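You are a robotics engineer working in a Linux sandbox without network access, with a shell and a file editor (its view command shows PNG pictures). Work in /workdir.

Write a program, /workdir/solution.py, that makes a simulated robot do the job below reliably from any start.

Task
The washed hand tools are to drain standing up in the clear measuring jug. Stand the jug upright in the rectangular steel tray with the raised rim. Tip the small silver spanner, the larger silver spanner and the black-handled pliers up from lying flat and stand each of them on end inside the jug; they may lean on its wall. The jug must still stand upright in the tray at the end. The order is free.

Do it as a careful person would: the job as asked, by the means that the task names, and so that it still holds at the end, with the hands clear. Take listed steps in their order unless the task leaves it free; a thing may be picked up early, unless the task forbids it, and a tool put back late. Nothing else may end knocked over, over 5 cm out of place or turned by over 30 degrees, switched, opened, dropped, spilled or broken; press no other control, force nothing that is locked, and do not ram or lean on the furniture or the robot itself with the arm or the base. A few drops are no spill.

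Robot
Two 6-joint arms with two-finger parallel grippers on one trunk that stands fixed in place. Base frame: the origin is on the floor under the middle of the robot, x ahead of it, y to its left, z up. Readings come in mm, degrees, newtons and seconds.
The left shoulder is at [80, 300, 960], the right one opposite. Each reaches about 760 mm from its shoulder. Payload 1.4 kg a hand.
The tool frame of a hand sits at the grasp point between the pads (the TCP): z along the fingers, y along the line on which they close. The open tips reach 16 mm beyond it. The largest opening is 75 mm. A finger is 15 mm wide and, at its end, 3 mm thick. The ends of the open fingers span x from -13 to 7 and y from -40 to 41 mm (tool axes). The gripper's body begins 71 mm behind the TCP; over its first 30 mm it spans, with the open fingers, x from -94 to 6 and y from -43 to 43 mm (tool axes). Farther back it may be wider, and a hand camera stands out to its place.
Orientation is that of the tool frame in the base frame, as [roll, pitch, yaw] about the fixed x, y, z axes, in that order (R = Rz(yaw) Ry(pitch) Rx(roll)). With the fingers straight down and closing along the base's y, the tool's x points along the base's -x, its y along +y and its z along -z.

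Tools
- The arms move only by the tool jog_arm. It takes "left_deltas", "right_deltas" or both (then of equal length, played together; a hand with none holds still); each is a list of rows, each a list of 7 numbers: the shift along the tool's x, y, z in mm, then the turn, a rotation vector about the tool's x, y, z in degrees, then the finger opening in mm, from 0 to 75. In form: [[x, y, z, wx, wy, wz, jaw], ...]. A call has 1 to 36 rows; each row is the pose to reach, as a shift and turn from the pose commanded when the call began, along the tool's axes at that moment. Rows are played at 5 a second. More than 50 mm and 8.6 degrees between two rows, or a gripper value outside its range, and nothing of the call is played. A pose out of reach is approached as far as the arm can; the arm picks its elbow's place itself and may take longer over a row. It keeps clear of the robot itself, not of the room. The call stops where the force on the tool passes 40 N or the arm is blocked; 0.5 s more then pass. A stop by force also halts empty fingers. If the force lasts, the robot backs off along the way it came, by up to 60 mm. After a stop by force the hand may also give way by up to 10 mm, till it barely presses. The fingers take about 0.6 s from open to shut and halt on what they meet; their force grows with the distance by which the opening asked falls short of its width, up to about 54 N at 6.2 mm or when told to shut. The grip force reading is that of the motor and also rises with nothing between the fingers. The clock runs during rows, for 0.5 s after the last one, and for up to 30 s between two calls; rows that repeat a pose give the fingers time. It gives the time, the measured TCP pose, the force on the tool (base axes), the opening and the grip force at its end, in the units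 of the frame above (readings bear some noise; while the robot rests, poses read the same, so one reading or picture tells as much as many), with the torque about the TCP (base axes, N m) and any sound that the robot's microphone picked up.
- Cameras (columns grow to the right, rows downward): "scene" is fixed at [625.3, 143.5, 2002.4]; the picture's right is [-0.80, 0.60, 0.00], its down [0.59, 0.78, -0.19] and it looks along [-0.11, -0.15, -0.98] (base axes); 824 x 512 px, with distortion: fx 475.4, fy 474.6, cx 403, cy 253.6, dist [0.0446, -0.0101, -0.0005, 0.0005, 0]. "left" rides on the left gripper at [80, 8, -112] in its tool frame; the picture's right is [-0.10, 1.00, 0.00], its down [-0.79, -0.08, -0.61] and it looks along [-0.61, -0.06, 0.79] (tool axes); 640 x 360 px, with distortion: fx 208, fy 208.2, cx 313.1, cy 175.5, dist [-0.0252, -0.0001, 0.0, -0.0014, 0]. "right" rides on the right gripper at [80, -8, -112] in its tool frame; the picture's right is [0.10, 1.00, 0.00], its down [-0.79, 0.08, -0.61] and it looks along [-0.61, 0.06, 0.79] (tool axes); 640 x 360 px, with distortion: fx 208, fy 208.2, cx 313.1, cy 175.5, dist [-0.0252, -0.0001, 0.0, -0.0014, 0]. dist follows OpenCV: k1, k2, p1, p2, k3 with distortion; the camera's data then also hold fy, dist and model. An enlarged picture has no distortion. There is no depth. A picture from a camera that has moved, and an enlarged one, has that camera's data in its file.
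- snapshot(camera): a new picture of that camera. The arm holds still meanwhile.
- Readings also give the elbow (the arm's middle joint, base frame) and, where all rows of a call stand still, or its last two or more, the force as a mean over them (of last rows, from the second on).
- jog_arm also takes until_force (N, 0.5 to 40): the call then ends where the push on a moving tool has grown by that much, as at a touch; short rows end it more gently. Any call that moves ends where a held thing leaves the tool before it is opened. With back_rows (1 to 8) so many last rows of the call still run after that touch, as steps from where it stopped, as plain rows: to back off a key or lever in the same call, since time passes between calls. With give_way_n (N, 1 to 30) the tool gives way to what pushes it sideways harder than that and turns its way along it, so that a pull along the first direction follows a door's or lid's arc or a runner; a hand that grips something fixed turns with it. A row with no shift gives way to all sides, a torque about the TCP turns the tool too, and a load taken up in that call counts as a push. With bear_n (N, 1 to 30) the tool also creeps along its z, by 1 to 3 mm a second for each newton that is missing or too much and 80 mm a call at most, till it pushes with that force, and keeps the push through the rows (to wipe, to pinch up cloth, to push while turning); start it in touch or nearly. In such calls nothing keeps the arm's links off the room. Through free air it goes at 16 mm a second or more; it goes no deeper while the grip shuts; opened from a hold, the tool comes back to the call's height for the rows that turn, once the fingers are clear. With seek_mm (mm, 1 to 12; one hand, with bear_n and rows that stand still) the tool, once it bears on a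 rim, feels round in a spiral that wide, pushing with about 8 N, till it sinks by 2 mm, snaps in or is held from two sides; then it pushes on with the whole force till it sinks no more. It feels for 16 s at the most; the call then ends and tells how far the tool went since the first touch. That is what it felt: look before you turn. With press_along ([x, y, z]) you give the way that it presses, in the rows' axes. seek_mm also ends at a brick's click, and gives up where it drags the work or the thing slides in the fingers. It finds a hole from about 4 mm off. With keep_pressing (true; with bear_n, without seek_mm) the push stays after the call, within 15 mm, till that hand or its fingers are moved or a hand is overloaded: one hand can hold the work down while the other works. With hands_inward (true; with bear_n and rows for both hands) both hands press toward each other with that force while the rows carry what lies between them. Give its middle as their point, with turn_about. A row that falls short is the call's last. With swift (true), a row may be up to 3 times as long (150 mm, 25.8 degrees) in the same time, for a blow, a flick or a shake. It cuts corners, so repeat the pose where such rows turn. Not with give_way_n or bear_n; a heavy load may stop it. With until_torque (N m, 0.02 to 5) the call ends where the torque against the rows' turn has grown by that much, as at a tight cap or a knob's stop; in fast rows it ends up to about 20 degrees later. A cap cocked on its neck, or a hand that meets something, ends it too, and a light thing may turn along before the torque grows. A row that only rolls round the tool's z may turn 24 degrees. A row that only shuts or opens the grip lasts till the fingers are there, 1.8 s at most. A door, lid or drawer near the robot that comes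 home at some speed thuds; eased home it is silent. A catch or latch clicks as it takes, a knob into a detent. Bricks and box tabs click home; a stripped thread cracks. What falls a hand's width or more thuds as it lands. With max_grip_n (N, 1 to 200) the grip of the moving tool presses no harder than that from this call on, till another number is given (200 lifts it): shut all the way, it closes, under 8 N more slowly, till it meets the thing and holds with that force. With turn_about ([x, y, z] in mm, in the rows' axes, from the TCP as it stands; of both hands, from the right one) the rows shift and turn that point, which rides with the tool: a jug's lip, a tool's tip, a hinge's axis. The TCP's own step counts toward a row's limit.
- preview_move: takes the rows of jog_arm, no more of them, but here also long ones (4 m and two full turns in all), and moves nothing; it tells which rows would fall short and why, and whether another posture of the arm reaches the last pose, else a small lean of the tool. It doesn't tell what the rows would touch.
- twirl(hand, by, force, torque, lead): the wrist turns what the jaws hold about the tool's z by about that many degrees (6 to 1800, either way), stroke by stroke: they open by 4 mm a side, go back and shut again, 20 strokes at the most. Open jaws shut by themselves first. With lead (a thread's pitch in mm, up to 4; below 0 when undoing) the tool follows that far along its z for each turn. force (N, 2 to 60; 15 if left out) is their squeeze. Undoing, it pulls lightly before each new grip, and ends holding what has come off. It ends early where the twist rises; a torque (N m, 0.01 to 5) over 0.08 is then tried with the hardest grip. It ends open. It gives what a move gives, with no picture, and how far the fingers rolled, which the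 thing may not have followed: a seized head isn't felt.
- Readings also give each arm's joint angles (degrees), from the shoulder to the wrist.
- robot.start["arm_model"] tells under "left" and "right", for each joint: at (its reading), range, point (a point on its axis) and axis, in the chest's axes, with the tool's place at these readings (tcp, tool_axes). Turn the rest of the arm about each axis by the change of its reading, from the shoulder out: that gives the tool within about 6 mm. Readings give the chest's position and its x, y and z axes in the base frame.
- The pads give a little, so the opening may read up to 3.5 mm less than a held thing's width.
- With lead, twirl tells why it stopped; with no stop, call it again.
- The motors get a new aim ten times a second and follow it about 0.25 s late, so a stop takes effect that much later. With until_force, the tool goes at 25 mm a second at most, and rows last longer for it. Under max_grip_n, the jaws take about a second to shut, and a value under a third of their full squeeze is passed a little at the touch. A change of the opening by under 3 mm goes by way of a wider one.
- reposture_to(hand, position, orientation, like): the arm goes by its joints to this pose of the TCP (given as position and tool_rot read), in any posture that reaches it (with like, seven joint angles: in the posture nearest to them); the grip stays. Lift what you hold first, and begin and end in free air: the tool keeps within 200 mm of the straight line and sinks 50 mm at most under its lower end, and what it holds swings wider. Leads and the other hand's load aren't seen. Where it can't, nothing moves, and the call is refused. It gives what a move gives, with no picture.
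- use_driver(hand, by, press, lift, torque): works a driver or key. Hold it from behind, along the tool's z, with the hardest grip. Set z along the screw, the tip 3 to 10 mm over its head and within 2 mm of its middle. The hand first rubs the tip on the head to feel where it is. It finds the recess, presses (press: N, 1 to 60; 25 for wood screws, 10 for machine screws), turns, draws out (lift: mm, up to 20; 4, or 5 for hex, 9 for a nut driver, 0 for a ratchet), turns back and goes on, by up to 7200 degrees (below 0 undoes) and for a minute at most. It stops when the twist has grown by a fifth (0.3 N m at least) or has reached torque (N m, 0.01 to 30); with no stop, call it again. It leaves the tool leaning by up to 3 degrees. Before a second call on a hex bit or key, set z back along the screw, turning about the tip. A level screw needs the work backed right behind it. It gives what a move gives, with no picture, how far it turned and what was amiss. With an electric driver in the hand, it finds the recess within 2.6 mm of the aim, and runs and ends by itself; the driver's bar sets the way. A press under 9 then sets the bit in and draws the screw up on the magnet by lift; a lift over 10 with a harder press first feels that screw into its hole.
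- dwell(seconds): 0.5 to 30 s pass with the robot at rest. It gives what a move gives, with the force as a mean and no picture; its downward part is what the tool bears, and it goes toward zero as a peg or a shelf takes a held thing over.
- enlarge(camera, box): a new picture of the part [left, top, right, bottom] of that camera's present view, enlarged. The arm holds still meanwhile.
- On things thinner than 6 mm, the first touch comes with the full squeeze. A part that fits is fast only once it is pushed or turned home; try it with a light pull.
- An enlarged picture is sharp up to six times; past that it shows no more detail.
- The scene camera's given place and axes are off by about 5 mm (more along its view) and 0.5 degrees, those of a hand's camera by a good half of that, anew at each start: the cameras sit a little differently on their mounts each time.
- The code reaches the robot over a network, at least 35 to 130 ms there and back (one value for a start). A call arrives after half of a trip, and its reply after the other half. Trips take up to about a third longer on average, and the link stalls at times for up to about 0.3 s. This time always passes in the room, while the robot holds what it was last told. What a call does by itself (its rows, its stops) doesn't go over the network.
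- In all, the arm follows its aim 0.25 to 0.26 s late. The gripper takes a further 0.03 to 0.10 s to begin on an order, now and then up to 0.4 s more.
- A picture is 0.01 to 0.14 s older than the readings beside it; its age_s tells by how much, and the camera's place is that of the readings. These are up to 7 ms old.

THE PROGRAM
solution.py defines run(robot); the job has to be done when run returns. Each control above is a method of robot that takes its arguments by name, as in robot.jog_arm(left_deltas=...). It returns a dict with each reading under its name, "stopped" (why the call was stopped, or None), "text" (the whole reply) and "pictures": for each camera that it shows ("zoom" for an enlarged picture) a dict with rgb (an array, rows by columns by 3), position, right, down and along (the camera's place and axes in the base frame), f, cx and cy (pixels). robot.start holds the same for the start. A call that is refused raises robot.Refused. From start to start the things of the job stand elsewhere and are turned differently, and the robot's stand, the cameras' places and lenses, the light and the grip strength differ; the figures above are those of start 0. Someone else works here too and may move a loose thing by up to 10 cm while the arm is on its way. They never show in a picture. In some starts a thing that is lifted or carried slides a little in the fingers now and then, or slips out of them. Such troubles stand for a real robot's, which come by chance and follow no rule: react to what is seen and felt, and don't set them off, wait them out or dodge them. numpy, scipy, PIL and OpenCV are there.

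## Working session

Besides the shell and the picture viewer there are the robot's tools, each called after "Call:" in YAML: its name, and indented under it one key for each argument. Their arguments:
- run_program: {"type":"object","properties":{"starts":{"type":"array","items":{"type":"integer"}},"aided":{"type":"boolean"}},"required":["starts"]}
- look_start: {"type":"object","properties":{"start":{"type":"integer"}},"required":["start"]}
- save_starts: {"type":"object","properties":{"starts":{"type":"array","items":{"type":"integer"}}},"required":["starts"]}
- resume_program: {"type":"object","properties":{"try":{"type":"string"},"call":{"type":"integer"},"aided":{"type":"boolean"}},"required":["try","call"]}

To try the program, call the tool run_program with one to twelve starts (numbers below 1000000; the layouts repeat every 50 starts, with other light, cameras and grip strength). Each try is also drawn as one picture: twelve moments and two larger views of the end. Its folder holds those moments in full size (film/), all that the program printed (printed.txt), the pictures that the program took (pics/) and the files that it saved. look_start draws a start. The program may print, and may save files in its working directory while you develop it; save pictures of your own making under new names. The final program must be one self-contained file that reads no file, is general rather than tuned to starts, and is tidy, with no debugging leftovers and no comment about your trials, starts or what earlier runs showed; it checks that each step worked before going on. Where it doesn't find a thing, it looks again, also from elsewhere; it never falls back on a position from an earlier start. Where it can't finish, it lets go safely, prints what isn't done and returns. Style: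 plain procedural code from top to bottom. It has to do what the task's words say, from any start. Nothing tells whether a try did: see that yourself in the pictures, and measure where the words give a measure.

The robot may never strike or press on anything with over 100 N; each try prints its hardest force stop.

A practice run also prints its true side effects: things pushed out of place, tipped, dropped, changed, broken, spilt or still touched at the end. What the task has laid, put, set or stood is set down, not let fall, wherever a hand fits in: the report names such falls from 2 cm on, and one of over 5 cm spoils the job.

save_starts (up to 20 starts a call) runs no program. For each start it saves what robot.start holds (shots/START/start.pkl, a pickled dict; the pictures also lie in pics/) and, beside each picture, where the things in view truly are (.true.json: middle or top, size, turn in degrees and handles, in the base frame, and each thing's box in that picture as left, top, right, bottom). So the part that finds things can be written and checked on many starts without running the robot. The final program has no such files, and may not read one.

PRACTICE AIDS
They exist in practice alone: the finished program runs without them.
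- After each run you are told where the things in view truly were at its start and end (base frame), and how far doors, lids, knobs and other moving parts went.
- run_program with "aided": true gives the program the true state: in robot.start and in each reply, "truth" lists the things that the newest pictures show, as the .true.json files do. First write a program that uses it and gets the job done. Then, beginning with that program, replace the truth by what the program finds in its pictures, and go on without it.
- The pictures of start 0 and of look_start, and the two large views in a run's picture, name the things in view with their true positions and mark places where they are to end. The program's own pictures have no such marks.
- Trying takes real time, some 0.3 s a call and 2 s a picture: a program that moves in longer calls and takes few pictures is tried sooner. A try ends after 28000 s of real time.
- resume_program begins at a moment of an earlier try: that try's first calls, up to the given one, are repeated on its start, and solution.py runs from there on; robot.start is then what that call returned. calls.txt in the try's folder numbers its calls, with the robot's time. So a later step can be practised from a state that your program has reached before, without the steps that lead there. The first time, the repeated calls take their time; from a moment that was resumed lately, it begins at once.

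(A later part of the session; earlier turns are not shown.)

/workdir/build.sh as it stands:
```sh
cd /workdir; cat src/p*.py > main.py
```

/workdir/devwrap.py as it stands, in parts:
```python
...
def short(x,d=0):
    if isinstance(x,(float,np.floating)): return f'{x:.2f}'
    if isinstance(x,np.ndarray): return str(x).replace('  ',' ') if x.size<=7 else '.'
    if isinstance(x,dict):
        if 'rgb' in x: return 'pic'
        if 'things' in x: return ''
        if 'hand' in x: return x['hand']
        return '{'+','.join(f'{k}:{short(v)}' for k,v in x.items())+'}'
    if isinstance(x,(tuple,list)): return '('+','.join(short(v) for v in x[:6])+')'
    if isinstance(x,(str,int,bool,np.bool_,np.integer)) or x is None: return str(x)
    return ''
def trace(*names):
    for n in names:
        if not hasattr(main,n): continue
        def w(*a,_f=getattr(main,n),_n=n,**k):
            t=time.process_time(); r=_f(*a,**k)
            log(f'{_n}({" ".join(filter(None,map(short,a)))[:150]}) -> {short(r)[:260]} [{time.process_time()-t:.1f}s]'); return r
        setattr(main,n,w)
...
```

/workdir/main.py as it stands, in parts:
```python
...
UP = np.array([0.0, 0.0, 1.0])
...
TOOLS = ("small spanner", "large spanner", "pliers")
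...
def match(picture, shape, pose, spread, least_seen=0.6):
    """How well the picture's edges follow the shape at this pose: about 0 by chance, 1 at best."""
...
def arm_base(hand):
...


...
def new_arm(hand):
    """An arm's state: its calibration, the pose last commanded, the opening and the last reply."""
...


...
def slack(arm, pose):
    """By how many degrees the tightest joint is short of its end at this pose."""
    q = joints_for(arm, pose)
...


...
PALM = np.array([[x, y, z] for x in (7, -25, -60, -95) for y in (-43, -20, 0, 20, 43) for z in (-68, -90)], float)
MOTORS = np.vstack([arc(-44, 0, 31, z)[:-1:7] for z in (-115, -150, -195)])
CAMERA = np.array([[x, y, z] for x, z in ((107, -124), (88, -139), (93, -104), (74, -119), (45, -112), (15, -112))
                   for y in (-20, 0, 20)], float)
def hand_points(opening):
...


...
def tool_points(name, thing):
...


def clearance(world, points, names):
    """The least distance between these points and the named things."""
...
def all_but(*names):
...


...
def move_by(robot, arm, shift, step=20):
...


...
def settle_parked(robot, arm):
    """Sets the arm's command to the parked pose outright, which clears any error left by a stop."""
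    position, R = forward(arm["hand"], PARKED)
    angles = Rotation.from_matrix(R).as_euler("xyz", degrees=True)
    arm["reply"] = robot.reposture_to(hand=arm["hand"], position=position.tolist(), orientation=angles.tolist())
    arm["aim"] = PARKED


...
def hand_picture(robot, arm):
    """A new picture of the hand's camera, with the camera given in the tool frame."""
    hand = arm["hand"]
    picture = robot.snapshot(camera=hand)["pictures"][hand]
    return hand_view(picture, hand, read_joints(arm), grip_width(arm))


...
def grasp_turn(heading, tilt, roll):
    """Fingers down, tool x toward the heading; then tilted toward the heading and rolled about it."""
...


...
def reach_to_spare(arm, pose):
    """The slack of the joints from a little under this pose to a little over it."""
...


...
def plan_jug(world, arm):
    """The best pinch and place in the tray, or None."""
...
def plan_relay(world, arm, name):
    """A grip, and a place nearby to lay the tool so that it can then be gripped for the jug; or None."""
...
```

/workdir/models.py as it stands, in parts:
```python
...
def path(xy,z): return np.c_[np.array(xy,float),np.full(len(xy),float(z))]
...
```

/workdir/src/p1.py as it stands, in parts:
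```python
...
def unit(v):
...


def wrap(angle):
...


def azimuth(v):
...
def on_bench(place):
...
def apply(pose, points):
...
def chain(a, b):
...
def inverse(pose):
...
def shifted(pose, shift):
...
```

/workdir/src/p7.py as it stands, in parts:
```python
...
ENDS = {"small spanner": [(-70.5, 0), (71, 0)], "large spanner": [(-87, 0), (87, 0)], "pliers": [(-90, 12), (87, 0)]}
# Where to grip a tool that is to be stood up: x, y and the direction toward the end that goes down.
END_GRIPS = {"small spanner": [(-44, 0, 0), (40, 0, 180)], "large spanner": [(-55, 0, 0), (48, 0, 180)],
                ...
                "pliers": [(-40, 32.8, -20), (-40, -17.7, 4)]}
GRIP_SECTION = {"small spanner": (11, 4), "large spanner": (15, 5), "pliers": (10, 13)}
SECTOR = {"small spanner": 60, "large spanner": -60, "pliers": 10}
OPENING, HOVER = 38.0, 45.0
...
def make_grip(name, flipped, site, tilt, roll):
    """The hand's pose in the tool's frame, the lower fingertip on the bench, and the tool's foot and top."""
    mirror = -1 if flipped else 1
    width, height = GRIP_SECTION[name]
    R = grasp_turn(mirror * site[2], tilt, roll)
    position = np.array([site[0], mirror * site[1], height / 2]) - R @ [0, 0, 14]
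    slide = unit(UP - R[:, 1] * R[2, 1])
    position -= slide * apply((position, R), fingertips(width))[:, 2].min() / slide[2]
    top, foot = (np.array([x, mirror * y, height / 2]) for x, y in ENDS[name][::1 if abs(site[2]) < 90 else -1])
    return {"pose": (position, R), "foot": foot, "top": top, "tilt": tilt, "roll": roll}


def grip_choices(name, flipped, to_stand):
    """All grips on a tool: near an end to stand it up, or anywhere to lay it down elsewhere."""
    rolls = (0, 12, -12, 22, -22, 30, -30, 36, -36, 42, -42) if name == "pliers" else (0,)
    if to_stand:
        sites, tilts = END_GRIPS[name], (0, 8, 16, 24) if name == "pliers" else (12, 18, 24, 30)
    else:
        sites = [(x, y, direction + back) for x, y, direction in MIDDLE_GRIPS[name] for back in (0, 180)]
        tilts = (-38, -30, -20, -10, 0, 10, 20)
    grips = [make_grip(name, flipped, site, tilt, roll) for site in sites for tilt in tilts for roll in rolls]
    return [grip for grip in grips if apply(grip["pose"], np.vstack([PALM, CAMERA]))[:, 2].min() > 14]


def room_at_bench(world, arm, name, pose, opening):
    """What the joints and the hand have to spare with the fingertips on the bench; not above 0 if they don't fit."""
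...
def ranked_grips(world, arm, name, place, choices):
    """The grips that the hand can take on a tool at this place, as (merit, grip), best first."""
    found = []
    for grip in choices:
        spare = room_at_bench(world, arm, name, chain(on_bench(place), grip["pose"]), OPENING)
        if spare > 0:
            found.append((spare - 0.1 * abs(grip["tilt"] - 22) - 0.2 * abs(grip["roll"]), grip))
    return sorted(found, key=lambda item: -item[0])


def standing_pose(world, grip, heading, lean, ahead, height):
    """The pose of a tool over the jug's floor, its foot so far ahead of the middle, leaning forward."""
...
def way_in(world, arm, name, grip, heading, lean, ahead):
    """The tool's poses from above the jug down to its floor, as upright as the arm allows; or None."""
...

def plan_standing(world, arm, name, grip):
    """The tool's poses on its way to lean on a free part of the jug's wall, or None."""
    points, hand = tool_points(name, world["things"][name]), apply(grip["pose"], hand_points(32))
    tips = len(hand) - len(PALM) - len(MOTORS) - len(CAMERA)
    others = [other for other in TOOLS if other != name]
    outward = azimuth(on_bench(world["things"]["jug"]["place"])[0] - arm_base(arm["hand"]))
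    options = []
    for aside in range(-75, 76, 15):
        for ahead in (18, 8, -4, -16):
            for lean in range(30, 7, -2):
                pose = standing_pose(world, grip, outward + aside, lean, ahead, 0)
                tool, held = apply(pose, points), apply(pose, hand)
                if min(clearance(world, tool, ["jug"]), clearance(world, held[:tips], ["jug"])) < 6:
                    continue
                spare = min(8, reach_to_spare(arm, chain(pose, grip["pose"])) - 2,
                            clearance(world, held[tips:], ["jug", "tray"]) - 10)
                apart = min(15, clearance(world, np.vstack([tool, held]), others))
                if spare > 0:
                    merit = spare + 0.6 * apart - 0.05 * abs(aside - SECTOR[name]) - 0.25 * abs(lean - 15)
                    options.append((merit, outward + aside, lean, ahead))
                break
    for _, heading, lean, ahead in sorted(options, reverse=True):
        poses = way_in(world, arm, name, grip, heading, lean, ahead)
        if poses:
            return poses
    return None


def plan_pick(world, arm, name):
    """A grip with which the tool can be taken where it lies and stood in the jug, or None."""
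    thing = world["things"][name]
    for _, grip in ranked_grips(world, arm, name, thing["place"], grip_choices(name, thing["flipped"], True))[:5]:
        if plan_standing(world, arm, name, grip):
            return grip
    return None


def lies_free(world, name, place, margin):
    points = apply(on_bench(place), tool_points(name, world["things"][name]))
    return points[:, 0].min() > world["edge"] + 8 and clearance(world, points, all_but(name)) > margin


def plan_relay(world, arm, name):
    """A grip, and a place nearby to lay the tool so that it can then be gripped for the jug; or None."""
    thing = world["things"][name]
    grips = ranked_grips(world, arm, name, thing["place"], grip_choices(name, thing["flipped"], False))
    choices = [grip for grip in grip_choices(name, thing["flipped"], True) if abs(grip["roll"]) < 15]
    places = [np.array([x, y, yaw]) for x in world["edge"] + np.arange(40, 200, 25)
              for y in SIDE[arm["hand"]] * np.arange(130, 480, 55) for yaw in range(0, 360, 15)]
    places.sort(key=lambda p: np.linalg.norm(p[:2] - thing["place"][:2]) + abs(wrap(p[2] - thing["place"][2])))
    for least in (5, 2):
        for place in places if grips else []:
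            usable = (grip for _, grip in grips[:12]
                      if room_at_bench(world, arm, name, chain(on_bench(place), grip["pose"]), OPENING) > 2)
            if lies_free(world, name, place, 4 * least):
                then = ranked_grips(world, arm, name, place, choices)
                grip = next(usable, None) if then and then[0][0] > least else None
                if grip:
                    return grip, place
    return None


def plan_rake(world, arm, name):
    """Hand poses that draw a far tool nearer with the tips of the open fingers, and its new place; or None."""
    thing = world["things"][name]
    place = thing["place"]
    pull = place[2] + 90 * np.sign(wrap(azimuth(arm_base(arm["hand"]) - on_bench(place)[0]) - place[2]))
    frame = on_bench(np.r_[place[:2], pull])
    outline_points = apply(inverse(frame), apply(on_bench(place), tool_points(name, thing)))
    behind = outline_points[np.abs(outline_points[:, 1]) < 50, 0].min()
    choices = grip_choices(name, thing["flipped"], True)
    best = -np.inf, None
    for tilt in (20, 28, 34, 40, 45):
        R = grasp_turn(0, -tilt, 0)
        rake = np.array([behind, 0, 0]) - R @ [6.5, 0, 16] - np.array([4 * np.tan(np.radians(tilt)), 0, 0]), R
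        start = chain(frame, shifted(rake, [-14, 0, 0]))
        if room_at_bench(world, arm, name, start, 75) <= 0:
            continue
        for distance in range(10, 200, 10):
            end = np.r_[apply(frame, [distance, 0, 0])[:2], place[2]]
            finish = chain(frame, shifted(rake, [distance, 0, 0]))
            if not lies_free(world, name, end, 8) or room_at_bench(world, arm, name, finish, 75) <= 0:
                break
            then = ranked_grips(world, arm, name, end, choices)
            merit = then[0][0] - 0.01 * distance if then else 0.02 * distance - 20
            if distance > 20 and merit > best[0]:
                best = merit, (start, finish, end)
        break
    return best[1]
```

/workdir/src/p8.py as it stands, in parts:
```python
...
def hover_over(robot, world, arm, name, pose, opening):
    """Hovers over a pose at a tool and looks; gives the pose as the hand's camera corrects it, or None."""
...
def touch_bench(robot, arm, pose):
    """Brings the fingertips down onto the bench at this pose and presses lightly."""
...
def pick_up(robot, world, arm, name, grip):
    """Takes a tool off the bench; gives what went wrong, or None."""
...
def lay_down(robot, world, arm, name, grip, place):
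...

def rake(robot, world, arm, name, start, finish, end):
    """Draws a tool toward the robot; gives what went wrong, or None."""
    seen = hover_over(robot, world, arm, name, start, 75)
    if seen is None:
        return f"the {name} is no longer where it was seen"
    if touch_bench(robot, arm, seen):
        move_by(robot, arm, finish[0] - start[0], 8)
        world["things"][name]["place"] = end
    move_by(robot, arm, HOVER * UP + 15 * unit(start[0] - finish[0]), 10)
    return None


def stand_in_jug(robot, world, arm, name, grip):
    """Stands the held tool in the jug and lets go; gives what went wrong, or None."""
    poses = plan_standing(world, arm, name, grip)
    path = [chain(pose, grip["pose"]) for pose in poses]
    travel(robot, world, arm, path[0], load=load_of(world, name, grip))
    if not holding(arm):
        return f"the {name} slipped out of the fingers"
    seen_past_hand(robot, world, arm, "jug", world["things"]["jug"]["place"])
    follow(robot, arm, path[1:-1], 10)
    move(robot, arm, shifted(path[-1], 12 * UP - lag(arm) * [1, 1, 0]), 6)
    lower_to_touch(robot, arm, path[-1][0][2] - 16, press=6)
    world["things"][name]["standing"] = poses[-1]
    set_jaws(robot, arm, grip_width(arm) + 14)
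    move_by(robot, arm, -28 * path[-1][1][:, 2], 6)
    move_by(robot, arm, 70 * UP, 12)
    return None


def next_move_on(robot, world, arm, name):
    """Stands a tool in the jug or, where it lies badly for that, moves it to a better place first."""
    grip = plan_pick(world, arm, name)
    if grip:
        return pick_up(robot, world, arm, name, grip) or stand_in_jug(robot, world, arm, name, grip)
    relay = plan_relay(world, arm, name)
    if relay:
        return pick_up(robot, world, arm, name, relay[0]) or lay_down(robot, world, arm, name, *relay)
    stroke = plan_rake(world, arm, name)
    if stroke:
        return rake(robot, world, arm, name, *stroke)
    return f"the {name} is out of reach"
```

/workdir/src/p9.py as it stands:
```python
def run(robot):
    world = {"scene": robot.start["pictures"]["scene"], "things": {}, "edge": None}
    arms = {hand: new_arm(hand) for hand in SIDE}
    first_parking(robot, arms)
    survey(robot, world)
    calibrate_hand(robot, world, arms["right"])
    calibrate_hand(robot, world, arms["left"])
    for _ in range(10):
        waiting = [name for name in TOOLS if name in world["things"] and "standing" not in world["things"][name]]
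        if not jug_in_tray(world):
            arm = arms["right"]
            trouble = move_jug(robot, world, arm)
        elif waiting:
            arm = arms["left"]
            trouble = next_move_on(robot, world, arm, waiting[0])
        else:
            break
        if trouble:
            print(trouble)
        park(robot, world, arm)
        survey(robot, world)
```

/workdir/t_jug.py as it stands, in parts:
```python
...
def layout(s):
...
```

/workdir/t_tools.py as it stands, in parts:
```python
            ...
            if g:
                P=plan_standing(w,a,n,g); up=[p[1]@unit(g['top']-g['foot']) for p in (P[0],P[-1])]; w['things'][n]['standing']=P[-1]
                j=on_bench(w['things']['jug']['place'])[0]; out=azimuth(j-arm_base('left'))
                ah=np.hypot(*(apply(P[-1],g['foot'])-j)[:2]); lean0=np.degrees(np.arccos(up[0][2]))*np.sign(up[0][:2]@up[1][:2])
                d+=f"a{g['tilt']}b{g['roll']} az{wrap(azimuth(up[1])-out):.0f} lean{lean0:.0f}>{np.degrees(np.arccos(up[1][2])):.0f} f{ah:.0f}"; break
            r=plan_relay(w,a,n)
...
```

```bash
cd /workdir && python3 - <<'E'
s=open('src/p7.py').read()
a=s.index('# Where to grip'); b=s.index('GRIP_SECTION')
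s=s[:a]+'''# Places to grip a tool: x, y, the direction toward the end that is to go down, and a merit.
END_GRIPS = {"small spanner": [(-45, 0, 0, 0), (41, 0, 180, 0), (-61, 0, 0, -3), (60, 0, 180, -4)],
             "large spanner": [(-55, 0, 0, 0), (49, 0, 180, 0)],
             "pliers": [(-62, 38.2, -4, 0), (-62, -18, -4, 0)]}
MIDDLE_GRIPS = {"small spanner": [(-25, 0, 0, -1), (0, 0, 0, 0), (25, 0, 0, -1)],
                "large spanner": [(-35, 0, 0, -1), (0, 0, 0, 0), (35, 0, 0, -1)],
                "pliers": [(-40, 32.8, -20, 0), (-40, -17.7, 4, 0)]}
'''+s[b:]
s=s.replace('''    return {"pose": (position, R), "foot": foot, "top": top, "tilt": tilt, "roll": roll}''','''    merit = site[3] - 0.1 * abs(tilt - 22) - 0.2 * abs(roll)
    return {"pose": (position, R), "foot": foot, "top": top, "tilt": tilt, "roll": roll, "merit": merit}''')
s=s.replace('''[(x, y, direction + back) for x, y, direction in MIDDLE_GRIPS[name] for back in (0, 180)]''','''[(x, y, toward + back, merit) for x, y, toward, merit in MIDDLE_GRIPS[name] for back in (0, 180)]''')
s=s.replace('''found.append((spare - 0.1 * abs(grip["tilt"] - 22) - 0.2 * abs(grip["roll"]), grip))''','''found.append((spare + grip["merit"], grip))''')
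a=s.index('def plan_pick('); b=s.index('def lies_free(')
s=s[:a]+'''def best_end_grip(world, arm, name, place, choices):
    """The best of these grips for taking the tool from this place to the jug, as (merit, grip)."""
    for merit, grip in ranked_grips(world, arm, name, place, choices):
        if "fits jug" not in grip:
            grip["fits jug"] = plan_standing(world, arm, name, grip) is not None
        if grip["fits jug"]:
            return merit, grip
    return -np.inf, None


def plan_pick(world, arm, name):
    thing = world["things"][name]
    return best_end_grip(world, arm, name, thing["place"], grip_choices(name, thing["flipped"], True))[1]


'''+s[b:]
a=s.index('    for least in (5, 2):'); b=s.index('def plan_rake(')
s=s[:a]+'''    for least, margin in ((4.5, 20), (1, 12), (-4, 8)):
        for place in places if grips else []:
            if lies_free(world, name, place, margin) and best_end_grip(world, arm, name, place, choices)[0] > least:
                for _, grip in grips[:12]:
                    if room_at_bench(world, arm, name, chain(on_bench(place), grip["pose"]), OPENING) > 2:
                        return grip, place
    return None


'''+s[b:]
s=s.replace('''            then = ranked_grips(world, arm, name, end, choices)
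            merit = then[0][0] - 0.01 * distance if then else 0.02 * distance - 20
''','''            merit = max(best_end_grip(world, arm, name, end, choices)[0] - 0.01 * distance, 0.02 * distance - 20)
''')
open('src/p7.py','w').write(s)
E
sh build.sh
cat > t_rake.py <<'E'
from t_jug import *
w=layout(8); arm=new_arm('left'); w['things']['jug']['place']=plan_jug(w,new_arm('right'))[1]; del w['things']['small spanner']; name='large spanner'
thing=w['things'][name]; place=thing['place']
pull = place[2] + 90 * np.sign(wrap(azimuth(arm_base(arm["hand"]) - on_bench(place)[0]) - place[2])); frame = on_bench(np.r_[place[:2], pull]); print(pull,w['things'])
for tilt in (20, 28, 34, 40, 45):
    R = grasp_turn(0, -tilt, 0); rk=np.array([-9, 0, 0]) - R @ [6.5, 0, 16] - np.array([4 * np.tan(np.radians(tilt)), 0, 0]), R
    st=chain(frame, shifted(rk, [-14, 0, 0])); P=apply(st,hand_points(75))
    print(tilt,st[0],[round(slack(arm,shifted(st,h*UP))) for h in(-18,10)],[round(clearance(w,P,[n])) for n in all_but(name)])
E
python3 t_rake.py; (python3 t_tools.py 2 3 8 > /tmp/a & python3 t_tools.py 9 10 19 > /tmp/b; wait; cat /tmp/a /tmp/b)
```

```text
-167.0 {'jug': {'place': array([573., -16., 235.]), 'flipped': False}, 'large spanner': {'place': array([620., 290., -77.]), 'flipped': False}, 'pliers': {'place': array([680.6, 248.5, -90. ]), 'flipped': False}, 'tray': {'place': array([573., -16., 116.]), 'flipped': False}}
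20 [644.4 295.6 917.3] [-99, -99] [999, 0, 116, 185]
28 [642.8 295.3 917.2] [-99, -99] [999, -1, 110, 183]
34 [641.6 295.  916.9] [27, 19] [999, -1, 106, 183]
40 [640.5 294.7 916.4] [44, 38] [999, -1, 102, 183]
45 [639.8 294.6 915.9] [54, 49] [999, 0, 100, 182]
2 sm:RELAY(a0b0 5,-19) a18b0 az15 lean-3>12 f18 1s | la:a12b0 az-30 lean-4>14 f8 0s | pl:a24b-12 az-15 lean-8>10 f4 0s
3 sm:FAIL 4s | la:RAKE(90) FAIL 3s | pl:RELAY(a-10b42 84,-24) a16b-12 az-15 lean-10>8 f4 1s
8 sm:RELAY(a20b0 28,-5) a18b0 az15 lean-3>12 f18 1s | la:FAIL 0s | pl:a8b42 az15 lean0>12 f8 0s
9 sm:RAKE(70) FAIL 5s | la:FAIL 0s | pl:a8b42 az60 lean-11>16 f4 0s
10 sm:a12b0 az15 lean-3>12 f18 1s | la:RAKE(140) a18b0 az0 lean-5>10 f18 0s | pl:a16b-42 az-15 lean-8>10 f16 0s
19 sm:RELAY(a20b0 23,11) a12b0 az0 lean-3>12 f18 2s | la:a12b0 az-15 lean-5>10 f18 0s | pl:a16b-36 az-15 lean-8>10 f16 0s
```

```bash
cd /workdir && python3 - <<'E'
s=open('src/p7.py').read()
a=s.index('def plan_standing('); b=s.index('def best_end_grip(')
s=s[:a]+'''def plan_standing(world, arm, name, grip):
    """The tool's poses on its way in and the pose in which it will lean on a free part of the wall; or None."""
    points, hand = tool_points(name, world["things"][name]), apply(grip["pose"], hand_points(32))
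    fingers = len(hand) - len(PALM) - len(MOTORS) - len(CAMERA)
    others = [other for other in TOOLS if other != name]
    outward = azimuth(on_bench(world["things"]["jug"]["place"])[0] - arm_base(arm["hand"]))
    options = []
    for aside in range(-75, 76, 15):
        for ahead in (18, 8, -4, -16):
            poses = {lean: standing_pose(world, grip, outward + aside, lean, ahead, 0) for lean in range(8, 36, 2)}
            resting = next((lean for lean in poses if clearance(world, apply(poses[lean], points), ["jug"]) < 6), 34)
            for lean in range(8, resting, 2):
                spare = min(8, reach_to_spare(arm, chain(poses[lean], grip["pose"])) - 2)
                if spare <= 0:
                    continue
                tool, held = apply(poses[lean], points), apply(poses[lean], hand)
                spare = min(spare, clearance(world, held[:fingers], ["jug"]) - 4,
                            clearance(world, held[fingers:], ["jug", "tray"]) - 10)
                if spare > 0:
                    apart = min(15, clearance(world, np.vstack([tool, held, apply(poses[resting], points)]), others))
                    merit = spare + 0.6 * apart - 0.05 * abs(aside - SECTOR[name]) - 0.2 * resting - 0.5 * (resting - lean)
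                    options.append((merit, outward + aside, lean, ahead, poses[resting]))
    for _, heading, lean, ahead, at_rest in sorted(options, key=lambda option: -option[0])[:25]:
        way = way_in(world, arm, name, grip, heading, lean, ahead)
        if way:
            return way, at_rest
    return None


'''+s[b:]
a=s.index('def plan_rake(')
s=s[:a]+'''def rake_poses(world, name, frame):
    """Hand poses with the open fingertips just behind a tool, in a frame whose x is the way to draw it."""
    thing = world["things"][name]
    points = apply(inverse(frame), apply(on_bench(thing["place"]), tool_points(name, thing)))
    for gap in (14, 9):
        for opening, aside in ((75, 0), (55, 0), (55, 14), (55, -14)):
            behind = points[np.abs(points[:, 1] - aside) < opening / 2 + 12, 0].min()
            for tilt in (20, 28, 35, 41, 46):
                R = grasp_turn(0, -tilt, 0)
                corner = np.array([behind - 4 * np.tan(np.radians(tilt)) - gap, aside, 0])
                yield (corner - R @ [6.5, 0, 16], R), opening, gap


def plan_rake(world, arm, name):
    """A stroke that draws a far tool nearer: first pose, shift, opening and the tool's new place; or None."""
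    thing = world["things"][name]
    place = thing["place"]
    pull = place[2] + 90 * np.sign(wrap(azimuth(arm_base(arm["hand"]) - on_bench(place)[0]) - place[2]))
    frame = on_bench(np.r_[place[:2], pull])
    choices = grip_choices(name, thing["flipped"], True)
    for pose, opening, gap in rake_poses(world, name, frame):
        start, strokes = chain(frame, pose), []
        for distance in range(10, 200, 10) if room_at_bench(world, arm, name, start, opening) > 2 else []:
            end, shift = np.r_[apply(frame, [distance, 0, 0])[:2], place[2]], (distance + gap) * frame[1][:, 0]
            if not lies_free(world, name, end, 8) or room_at_bench(world, arm, name, shifted(start, shift), opening) <= 0:
                break
            merit = max(best_end_grip(world, arm, name, end, choices)[0] - 0.01 * distance, 0.02 * distance - 20)
            strokes.append((merit, (start, shift, opening, end)))
        if len(strokes) > 2:
            return max(strokes[2:], key=lambda stroke: stroke[0])[1]
    return None


'''
open('src/p7.py','w').write(s)
s=open('src/p8.py').read()
a=s.index('def rake('); b=s.index('def stand_in_jug(')
s=s[:a]+'''def rake(robot, world, arm, name, start, shift, opening, end):
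    """Draws a tool toward the robot; gives what went wrong, or None."""
    start = hover_over(robot, world, arm, name, start, opening)
    if start is None:
        return f"the {name} is no longer where it was seen"
    if touch_bench(robot, arm, start):
        move_by(robot, arm, shift, 8)
        world["things"][name]["place"] = end
    move_by(robot, arm, HOVER * UP - 15 * unit(shift), 10)
    return None


'''+s[b:]
s=s.replace('    poses = plan_standing(world, arm, name, grip)\n','    poses, at_rest = plan_standing(world, arm, name, grip)\n').replace('["standing"] = poses[-1]','["standing"] = at_rest')
open('src/p8.py','w').write(s)
s=open('t_tools.py').read()
s=s.replace("P=plan_standing(w,a,n,g);","P,rest=plan_standing(w,a,n,g);").replace("['standing']=P[-1]","['standing']=rest").replace("r[2]","r[3]")
s=s.replace('''f{ah:.0f}"''','''>{np.degrees(np.arccos((rest[1]@unit(g['top']-g['foot']))[2])):.0f} f{ah:.0f} x{g['pose'][0][0]:.0f}"''').replace(":.0f} >{",":.0f}>{")
open('t_tools.py','w').write(s)
E
sh build.sh; (python3 t_tools.py $(seq 0 9) > /tmp/a & python3 t_tools.py $(seq 10 19) > /tmp/b; wait; cat /tmp/a /tmp/b)
```

```text
0 sm:a24b0 az30 lean-4>14>20 f8 x-51 0s | la:a24b0 az-15 lean-3>18>26 f16 x55 0s | pl:RELAY(a-20b12 29,54) a24b12 az0 lean-4>8>18 f4 x-68 1s
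1 sm:a24b0 az45 lean-2>22>24 f4 x47 0s | la:RELAY(a0b0 30,-40) a24b0 az-45 lean-7>8>16 f18 x-61 0s | pl:a24b0 az45 lean-13>8>24 f16 x-68 0s
2 sm:a30b0 az15 lean-13>8>30 f16 x-68 0s | la:a12b0 az-45 lean-10>8>16 f18 x-58 0s | pl:a24b0 az0 lean-10>8>18 f4 x-68 0s
3 sm:RELAY(a20b0 53,5) a18b0 az15 lean-10>8>24 f4 x64 2s | la:RAKE(80) a12b0 az0 lean-4>8>16 f18 x-58 0s | pl:RELAY(a-10b42 84,-24) a16b-12 az0 lean-10>8>24 f16 x-66 0s
4 sm:a24b0 az15 lean-2>16>20 f8 x47 0s | la:RELAY(a10b0 36,-6) a12b0 az-30 lean1>22>28 f16 x-58 0s | pl:a24b-12 az15 lean-10>8>18 f4 x-68 0s
5 sm:RELAY(a10b0 30,-23) a30b0 az45 lean-8>10>16 f18 x-52 0s | la:a12b0 az-60 lean-7>8>16 f18 x-58 0s | pl:a8b-12 az-60 lean8>8>18 f4 x-64 0s
6 sm:a18b0 az60 lean-11>28>30 f16 x45 0s | la:a18b0 az-15 lean8>8>16 f18 x-59 0s | pl:RELAY(a-20b0 87,13) a24b0 az15 lean2>8>18 f4 x-68 0s
7 sm:a24b0 az45 lean-7>14>20 f8 x-51 0s | la:a24b0 az0 lean1>22>26 f16 x55 0s | pl:a0b-30 az15 lean13>16>18 f4 x-62 0s
8 sm:a24b0 az15 lean-5>10>16 f18 x-51 0s | la:RAKE(80) a24b0 az-30 lean-13>8>28 f16 x-61 0s | pl:a16b36 az15 lean-4>8>24 f16 x-66 0s
9 sm:RAKE(70) a12b0 az15 lean-5>10>16 f18 x-64 1s | la:FAIL 0s | pl:a8b42 az15 lean-8>10>18 f4 x-65 0s
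10 sm:a24b0 az0 lean-7>8>16 f18 x-51 0s | la:RAKE(140) a18b0 az-30 lean-10>8>24 f4 x53 0s | pl:a16b-42 az-15 lean-10>8>18 f4 x-65 0s
11 sm:a24b0 az45 lean-7>14>20 f8 x-51 0s | la:RELAY(a20b0 25,13) a24b0 az0 lean1>22>26 f16 x55 1s | pl:a24b12 az15 lean2>8>18 f4 x-68 0s
12 sm:a24b0 az15 lean1>22>24 f4 x47 0s | la:RELAY(a-20b0 93,37) a24b0 az-45 lean-13>8>16 f18 x-61 0s | pl:RELAY(a10b-12 41,30) a24b12 az15 lean-0>12>24 f16 x-68 1s
13 sm:RELAY(a0b0 9,-69) a24b0 az45 lean-5>22>24 f4 x47 1s | la:a24b0 az-15 lean2>8>16 f18 x55 0s | pl:a8b0 az45 lean1>10>24 f16 x-64 0s
14 sm:RELAY(a0b0 8,40) a24b0 az45 lean-2>22>24 f4 x47 0s | la:a12b0 az-60 lean-7>8>16 f18 x-58 0s | pl:a24b-22 az15 lean-7>8>18 f4 x-67 0s
15 sm:a24b0 az45 lean-7>14>20 f8 x-51 0s | la:RELAY(a0b0 6,33) a24b0 az-45 lean-10>8>16 f18 x-61 0s | pl:a16b22 az45 lean8>8>18 f4 x-66 0s
16 sm:a24b0 az60 lean-19>14>20 f8 x-51 0s | la:a24b0 az-45 lean-7>8>16 f18 x55 0s | pl:a16b36 az60 lean10>10>24 f16 x-66 0s
17 sm:a24b0 az15 lean-5>10>16 f18 x-51 0s | la:a12b0 az-30 lean-3>18>26 f16 x52 0s | pl:a16b12 az15 lean-1>8>18 f4 x-66 0s
18 sm:a24b0 az45 lean-5>22>24 f4 x47 0s | la:RELAY(a20b0 33,-3) a12b0 az-60 lean-8>10>16 f18 x52 1s | pl:a24b-22 az15 lean-7>8>18 f4 x-67 0s
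19 sm:RELAY(a20b0 23,-4) a24b0 az15 lean-11>10>30 f16 x-51 0s | la:a24b0 az0 lean-10>8>28 f16 x-61 0s | pl:a16b-36 az-15 lean-10>8>18 f4 x-65 0s
```

```bash
cd /workdir && python3 - <<'E'
s=open('src/p8.py').read()
a=s.index('def next_move_on(')
s=s[:a]+'''def next_tool_move(robot, world, arm, waiting):
    """Stands a tool in the jug or, where it lies badly for that, moves it to a better place first."""
    for name in waiting:
        grip = plan_pick(world, arm, name)
        if grip:
            return pick_up(robot, world, arm, name, grip) or stand_in_jug(robot, world, arm, name, grip)
        relay = plan_relay(world, arm, name)
        if relay:
            return pick_up(robot, world, arm, name, relay[0]) or lay_down(robot, world, arm, name, *relay)
        stroke = plan_rake(world, arm, name)
        if stroke:
            return rake(robot, world, arm, name, *stroke)
    return "no tool is within reach"


'''
open('src/p8.py','w').write(s)
s=open('src/p9.py').read()
s=s.replace('next_move_on(robot, world, arm, waiting[0])','next_tool_move(robot, world, arm, waiting)')
open('src/p9.py','w').write(s)
s=open('devwrap.py').read()
s=s.replace("if isinstance(x,(tuple,list)): return '('+','.join(short(v) for v in x[:6])+')'","if isinstance(x,(tuple,list)): return '('+','.join(short(v) for v in x[:6])+')' if len(x)<7 else '..'")
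s=s.replace("        if 'hand' in x: return x['hand']\n","        if 'hand' in x: return x['hand']\n        if 'tilt' in x: return f\"grip(a{x['tilt']} b{x['roll']} {x['pose'][0]})\"\n")
open('devwrap.py','w').write(s)
E
sh build.sh
cat > dev_solution.py <<'E'
import sys
sys.path.insert(0,'/workdir')
import devwrap, main
devwrap.trace('refine','find_edge','calibrate','calibrate_hand','plan_jug','move_jug','lower_to_touch','survey','plan_pick','plan_relay','plan_rake','pick_up','lay_down','rake','stand_in_jug','touch_bench','seen_in_hand')
def run(robot):
    main.run(devwrap.wrap(robot))
E
cp dev_solution.py solution.py
```

```text
(no output)
```

Call:
run_program:
  starts: [16,10]
  aided: true

```text
start 16: the program crashed; ended at 367 s after 244 calls; force stops 0; side effects: none; picture: runs/012_start16/film.png
truly, at the start (base frame, mm): measuring jug middle [559.0, -272.0, 972.0], turned 176.0 degrees; drying tray top [480.0, 45.0, 901.0], turned -153.0 degrees; spanner middle [384.0, 437.0, 903.0], turned 84.0 degrees; oil jug top [574.0, -273.0, 904.0], turned 176.0 degrees; spanner middle [470.0, 373.0, 904.0], turned -84.0 degrees; circlip pliers middle [561.0, 455.0, 905.0], turned -95.0 degrees; steel tongs middle [466.0, -636.0, 908.0], turned -90.0 degrees; pliers handle middle [533.0, 476.0, 906.0], turned to -0.0 degrees (shut 0.0, open 14.0); drying tray middle [480.0, 45.0, 909.0], turned -153.0 degrees; neutral switch middle [689.0, 154.0, 910.0], turned -135.0 degrees; spanners drawer middle [510.0, -300.0, 740.0], slid to 0.0 (shut 0.0, open 400.0); pump drive gear middle [711.0, 204.0, 907.0], turned -96.0 degrees; pump ring gear middle [716.0, 204.0, 907.0], turned -95.0 degrees; breather middle [692.0, 133.0, 907.0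], turned 37.0 degrees; heater dial middle [555.0, -768.0, 936.0], turned to 0.0 degrees (shut 0.0, open 90.0)
truly, at the end (base frame, mm): measuring jug middle [485.0, 31.0, 976.0], turned -127.0 degrees; drying tray top [480.0, 45.0, 901.0], turned -153.0 degrees; spanner middle [518.0, 40.0, 973.0], turned 146.0 degrees; oil jug top [494.0, 43.0, 908.0], turned -127.0 degrees; spanner middle [506.0, 37.0, 985.0], turned -43.0 degrees; circlip pliers middle [495.0, 38.0, 986.0], turned 123.0 degrees; steel tongs middle [466.0, -636.0, 908.0], turned -90.0 degrees; inspection cover middle [450.0, 760.0, 904.0], turned -90.0 degrees
truly, parts that move: pliers handle turns from 0 (shut) to 14 (open) degrees: -0 at the start, -0 to 1 on the way, -0 at the end; spanners drawer slides from 0 (shut) to 400 (open) mm: 0 at the start, 0 to 0 on the way, 0 at the end; heater dial turns from 0 (shut) to 90 (open) degrees: 0 at the start, 0 to 0 on the way, 0 at the end; bolted input shaft turns from 0 (shut) to 360 (open) degrees: 0 at the start, 0 to 0 on the way, 0 at the end; bolt shank slides from 0 (shut) to 42 (open) mm: 0 at the start, 0 to 0 on the way, 0 at the end; outer mounting bolt turns from 0 (shut) to 9474 (open) degrees: 0 at the start, 0 to 0 on the way, 0 at the end; bearings drawer slides from 0 (shut) to 400 (open) mm: 0 at the start, 0 to 0 on the way, 0 at the end; bolt shank slides from 0 (shut) to 63 (open) mm: 0 at the start, 0 to 0 on the way, 0 at the end
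the fingers missed the pliers
the fingers missed the pliers
the fingers missed the pliers
the fingers missed the pliers
Traceback (most recent call last):
  File "solution.py", line 6, in run
    main.run(devwrap.wrap(robot))
    ~~~~~~~~^^^^^^^^^^^^^^^^^^^^^
  File "/workdir/main.py", line 1257, in run
    if not jug_in_tray(world):
           ~~~~~~~~~~~^^^^^^^
  File "/workdir/main.py", line 855, in jug_in_tray
    jug, tray = (on_bench(world["things"][name]["place"]) for name in ("jug", "tray"))
    ^^^^^^^^^
  File "/workdir/main.py", line 855, in <genexpr>
    jug, tray = (on_bench(world["things"][name]["place"]) for name in ("jug", "tray"))
                          ~~~~~~~~~~~~~~~^^^^^^
KeyError: 'jug'

start 10: the program ran to its end; ended at 385 s after 258 calls; force stops 0; side effects: none; picture: runs/012_start10/film.png
truly, at the start (base frame, mm): measuring jug middle [544.0, -266.0, 972.0], turned 68.0 degrees; drying tray top [625.0, 28.0, 901.0], turned -153.0 degrees; spanner middle [535.0, 327.0, 903.0], turned -68.0 degrees; spanner middle [650.0, 377.0, 904.0], turned -90.0 degrees; circlip pliers middle [721.0, 395.0, 905.0], turned 100.0 degrees; drying tray middle [625.0, 28.0, 909.0], turned -153.0 degrees; pliers handle middle [754.0, 382.0, 906.0], turned to -0.0 degrees (shut 0.0, open 14.0); spanners drawer middle [660.0, -300.0, 740.0], slid to 0.0 (shut 0.0, open 400.0); bearings drawer middle [660.0, -300.0, 624.0], slid to 0.0 (shut 0.0, open 400.0); steel tongs middle [616.0, -636.0, 908.0], turned -90.0 degrees
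truly, at the end (base frame, mm): measuring jug middle [630.0, 42.0, 976.0], turned 43.0 degrees; drying tray top [625.0, 28.0, 901.0], turned -153.0 degrees; spanner middle [650.0, 18.0, 977.0], turned 159.0 degrees; oil jug top [620.0, 32.0, 908.0], turned 43.0 degrees; spanner middle [658.0, 14.0, 993.0], turned 145.0 degrees; circlip pliers middle [726.0, 395.0, 905.0], turned 107.0 degrees
truly, parts that move: pliers handle turns from 0 (shut) to 14 (open) degrees: -0 at the start, -0 to 0.5 on the way, -0 at the end; spanners drawer slides from 0 (shut) to 400 (open) mm: 0 at the start, 0 to 0 on the way, 0 at the end; bearings drawer slides from 0 (shut) to 400 (open) mm: 0 at the start, 0 to 0 on the way, 0 at the end; bolted input shaft turns from 0 (shut) to 360 (open) degrees: 0 at the start, 0 to 0 on the way, 0 at the end; inner mounting bolt turns from 0 (shut) to 14283 (open) degrees: 0 at the start, 0 to 0 on the way, 0 at the end; bolt shank slides from 0 (shut) to 63 (open) mm: 0 at the start, 0 to 0 on the way, 0 at the end
the fingers missed the small spanner
the large spanner slipped out of the fingers
the fingers missed the pliers
```

View /workdir/runs/012_start16/film.png

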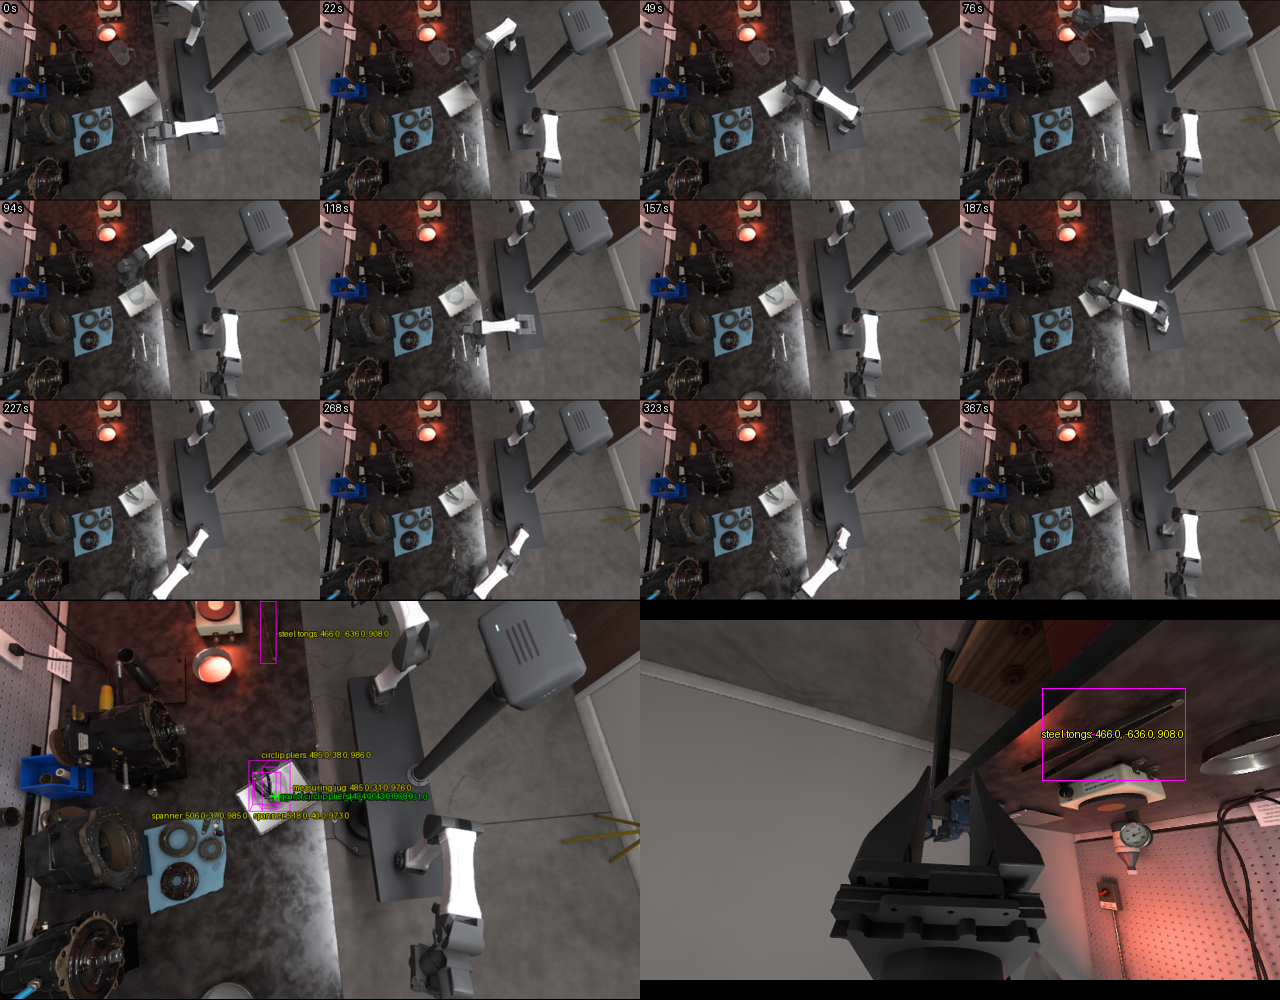

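```bash
cd /workdir && cat > lg.py <<'E'
import sys,re
# lg.py run from_pattern_index to : compact log view
L=open(f'runs/{sys.argv[1]}/log.txt').read().split('\n'); a,b=int(sys.argv[2]),int(sys.argv[3]); n=0; only=sys.argv[4].split(',') if len(sys.argv)>4 else []
for i,l in enumerate(L):
    m=re.match(r'  #(\d+)',l)
    if m: n=int(m.group(1))
    if not a<=n<=b: continue
    if 'enlarge' in l or 'snapshot' in l:
        keep=[w for w in l.split()[3:] if any(w.startswith(o) for o in only)]
        if 'snapshot' in l or (keep and 'enlarge' not in L[i-2]): print(f'#{n}',l.split()[2],*keep)
        continue
    if l.startswith('refine') and 'snapshot' not in L[i-1] and ' r n' not in L[i-2] and ' l n' not in L[i-2]: continue
    if 'reposture' in l or l.startswith('survey'): continue
    l=re.sub(r' F\[.*?\]','',l); l=re.sub(r'\[0\.\ds\]','',l); l=re.sub(r'\[ +','[',l); l=re.sub(' +',' ',l)
    print(l[:170])
E
grep -n "plan_pick\|stand_in\|pick_up" runs/012_start16/log.txt | cut -c1-150; python3 lg.py 012_start16 66 100 sm
```

```text
103:plan_pick(left small spanner) -> grip(a24 b0 [-50.7   0.   16.7]) [0.2s]
117:pick_up(left small spanner grip(a24 b0 [-50.7   0.   16.7])) -> None [0.2s]
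130:stand_in_jug(left small spanner grip(a24 b0 [-50.7   0.   16.7])) -> None [0.3s]
148:plan_pick(left large spanner) -> grip(a12 b0 [51.9 -0.  16.7]) [0.2s]
162:pick_up(left large spanner grip(a12 b0 [51.9 -0.  16.7])) -> None [0.2s]
174:stand_in_jug(left large spanner grip(a12 b0 [51.9 -0.  16.7])) -> None [0.3s]
184:plan_pick(left pliers) -> grip(a16 b36 [-66.4 -26.3  18.3]) [0.2s]
199:pick_up(left pliers grip(a16 b36 [-66.4 -26.3  18.3])) -> the fingers missed the pliers [0.1s]
209:plan_pick(left pliers) -> grip(a16 b36 [-66.4 -26.3  18.3]) [0.2s]
224:pick_up(left pliers grip(a16 b36 [-66.4 -26.3  18.3])) -> the fingers missed the pliers [0.2s]
234:plan_pick(left pliers) -> grip(a16 b36 [-66.4 -26.3  18.3]) [0.2s]
249:pick_up(left pliers grip(a16 b36 [-66.4 -26.3  18.3])) -> the fingers missed the pliers [0.1s]
259:plan_pick(left pliers) -> grip(a16 b42 [-66.6 -27.9  17.8]) [0.3s]
274:pick_up(left pliers grip(a16 b42 [-66.6 -27.9  17.8])) -> the fingers missed the pliers [0.2s]
284:plan_pick(left pliers) -> None [0.5s]
301:pick_up(left pliers grip(a20 b-12 [-35.1 -19.8  18. ])) -> None [0.1s]
322:plan_pick(left pliers) -> grip(a24 b12 [-67.9 -20.   17.9]) [0.1s]
337:pick_up(left pliers grip(a24 b12 [-67.9 -20.   17.9])) -> None [0.1s]
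350:stand_in_jug(left pliers grip(a24 b12 [-67.9 -20.   17.9])) -> None [0.2s]
plan_pick(left small spanner) -> grip(a24 b0 [-50.7 0. 16.7]) 
 #68 t112.3 l n26 err [0.1 0.1 2.8] [-0.3 -0.8 0.6] at [337.6 470.1 997. ] w38.0/38 g0.0 
 #69 t115.1 l n11 err [-0.3 0.6 2. ] [-0.6 -0.7 0.5] at [385.4 390.7 963.7] w38.0/38 g0.1 
#70 left small[384,437,903]y84t1z899
refine(pic small spanner [390.5 440.5 84.5] False (4,4,1.50) 200) -> (0.43,[387.3 440. 84.3]) 
 #71 t117.6 l n9 err [0.6 -0.4 2.9] [-0.6 -0.6 0.3] at [382.7 389.2 929.1] w38.0/38 g0.0 
 #72 t118.4 l n1 err [1. -0.5 2.4] [-0.6 -0.6 0.3] at [383. 389.2 929.2] w38.0/38 g0.2 
 #73 t119.1 l n1 err [0.8 -0.8 3.7] [-0.5 -0.6 0.3] at [382.6 388.9 926.3] w38.0/38 g0.1 
 #74 t119.9 l n1 err [0.7 -0.3 7.7] [-0.1 -0.6 0.2] at [382.5 389.3 926.2] w38.0/38 g0.1 
 #75 t120.6 l n1 err [0.6 -0. 11.5] [0.4 -0.7 0. ] at [382.7 389.8 926.3] w38.2/38 g0.5 
lower_to_touch(left 900.65) -> True 
touch_bench(left ([382.3 389.5 916.7],.)) -> True 
 #76 t121.6 l n1 err [-2. 0.7 11.4] [0.9 -0.1 0. ] at [379.4 390.9 925.8] w13.3/0 g59.8 
 #77 t124.1 l n10 err [-1.7 0.3 -5.5] [0.4 0.8 0. ] at [380.2 389.8 950.5] w13.3/0 g60.2 
pick_up(left small spanner grip(a24 b0 [-50.7 0. 16.7])) -> None 
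 #78 t130.7 l n29 err [-0.3 -0. -2.1] [0.3 0.9 -0.3] at [471.8 93. 1218.8] w13.3/0 g59.9 
 #79 t133.2 l n10 err [-0. -0.4 -6.1] [0.8 0.9 -0.3] at [476.7 37.1 1201.7] w13.3/0 g60.2 
#80 scene small[489,41,1141]y58t95z1070
refine(pic jug [498.9 43.7 260.7]) -> (0.43,[499.2 44.1 261. ]) 
 #81 t139.5 l n28 err [-0.6 -0.9 -7.8] [1.2 0.9 0.1] at [520. 48.6 1042. ] w13.3/0 g59.8 
 #82 t141.2 l n6 err [-0.7 -1.4 -0.1] [0.5 0.1 0.1] at [521. 49.1 1041.3] w13.3/0 g60.0 
 #83 t142.0 l n1 err [-1. -1. 3.7] [0.3 -0.2 0. ] at [520.7 49.3 1041.6] w13.3/0 g60.4 
 #84 t142.8 l n1 err [-0.6 -1.2 7.7] [0.1 -0.7 -0.1] at [521.3 49. 1041.5] w13.3/0 g59.6 
lower_to_touch(left 1013.62) -> True 
 #85 t143.7 l n1 err [-1.3 -0.6 2.5] [0.4 -0.4 -0.1] at [520.4 49.7 1036.1] w26.9/27 g0.2 
 #86 t146.1 l n9 err [1. -1.2 -11.2] [0.6 1. -0.4] at [502. 43.4 1039.8] w26.9/27 g0.0 
 #87 t148.8 l n11 err [0.9 -0.2 -0.6] [-0.4 0. -0.1] at [501.7 44.5 1120.3] w26.9/27 g0.1 
stand_in_jug(left small spanner grip(a24 b0 [-50.7 0. 16.7])) -> None 
 #88 t154.8 l n27 err [0.7 0.4 -0.3] [-0.3 0.4 0. ] at [149.2 567.8 1102. ] w26.9/27 g0.0 
#90 scene small[524,49,976]y178t74z906
#95 scene small[524,49,976]y178t74z906
plan_pick(left large spanner) -> grip(a12 b0 [51.9 -0. 16.7]) 
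 #99 t163.1 l n26 err [-1.7 -0. 2.2] [-0.3 -0.5 0.5] at [439. 419.4 1002.3] w38.0/38 g0.1 
 #100 t165.5 l n9 err [-0.4 -0. 1.8] [-0.7 -0.4 0.3] at [481.1 325.9 963.9] w38.0/38 g0.0 
```

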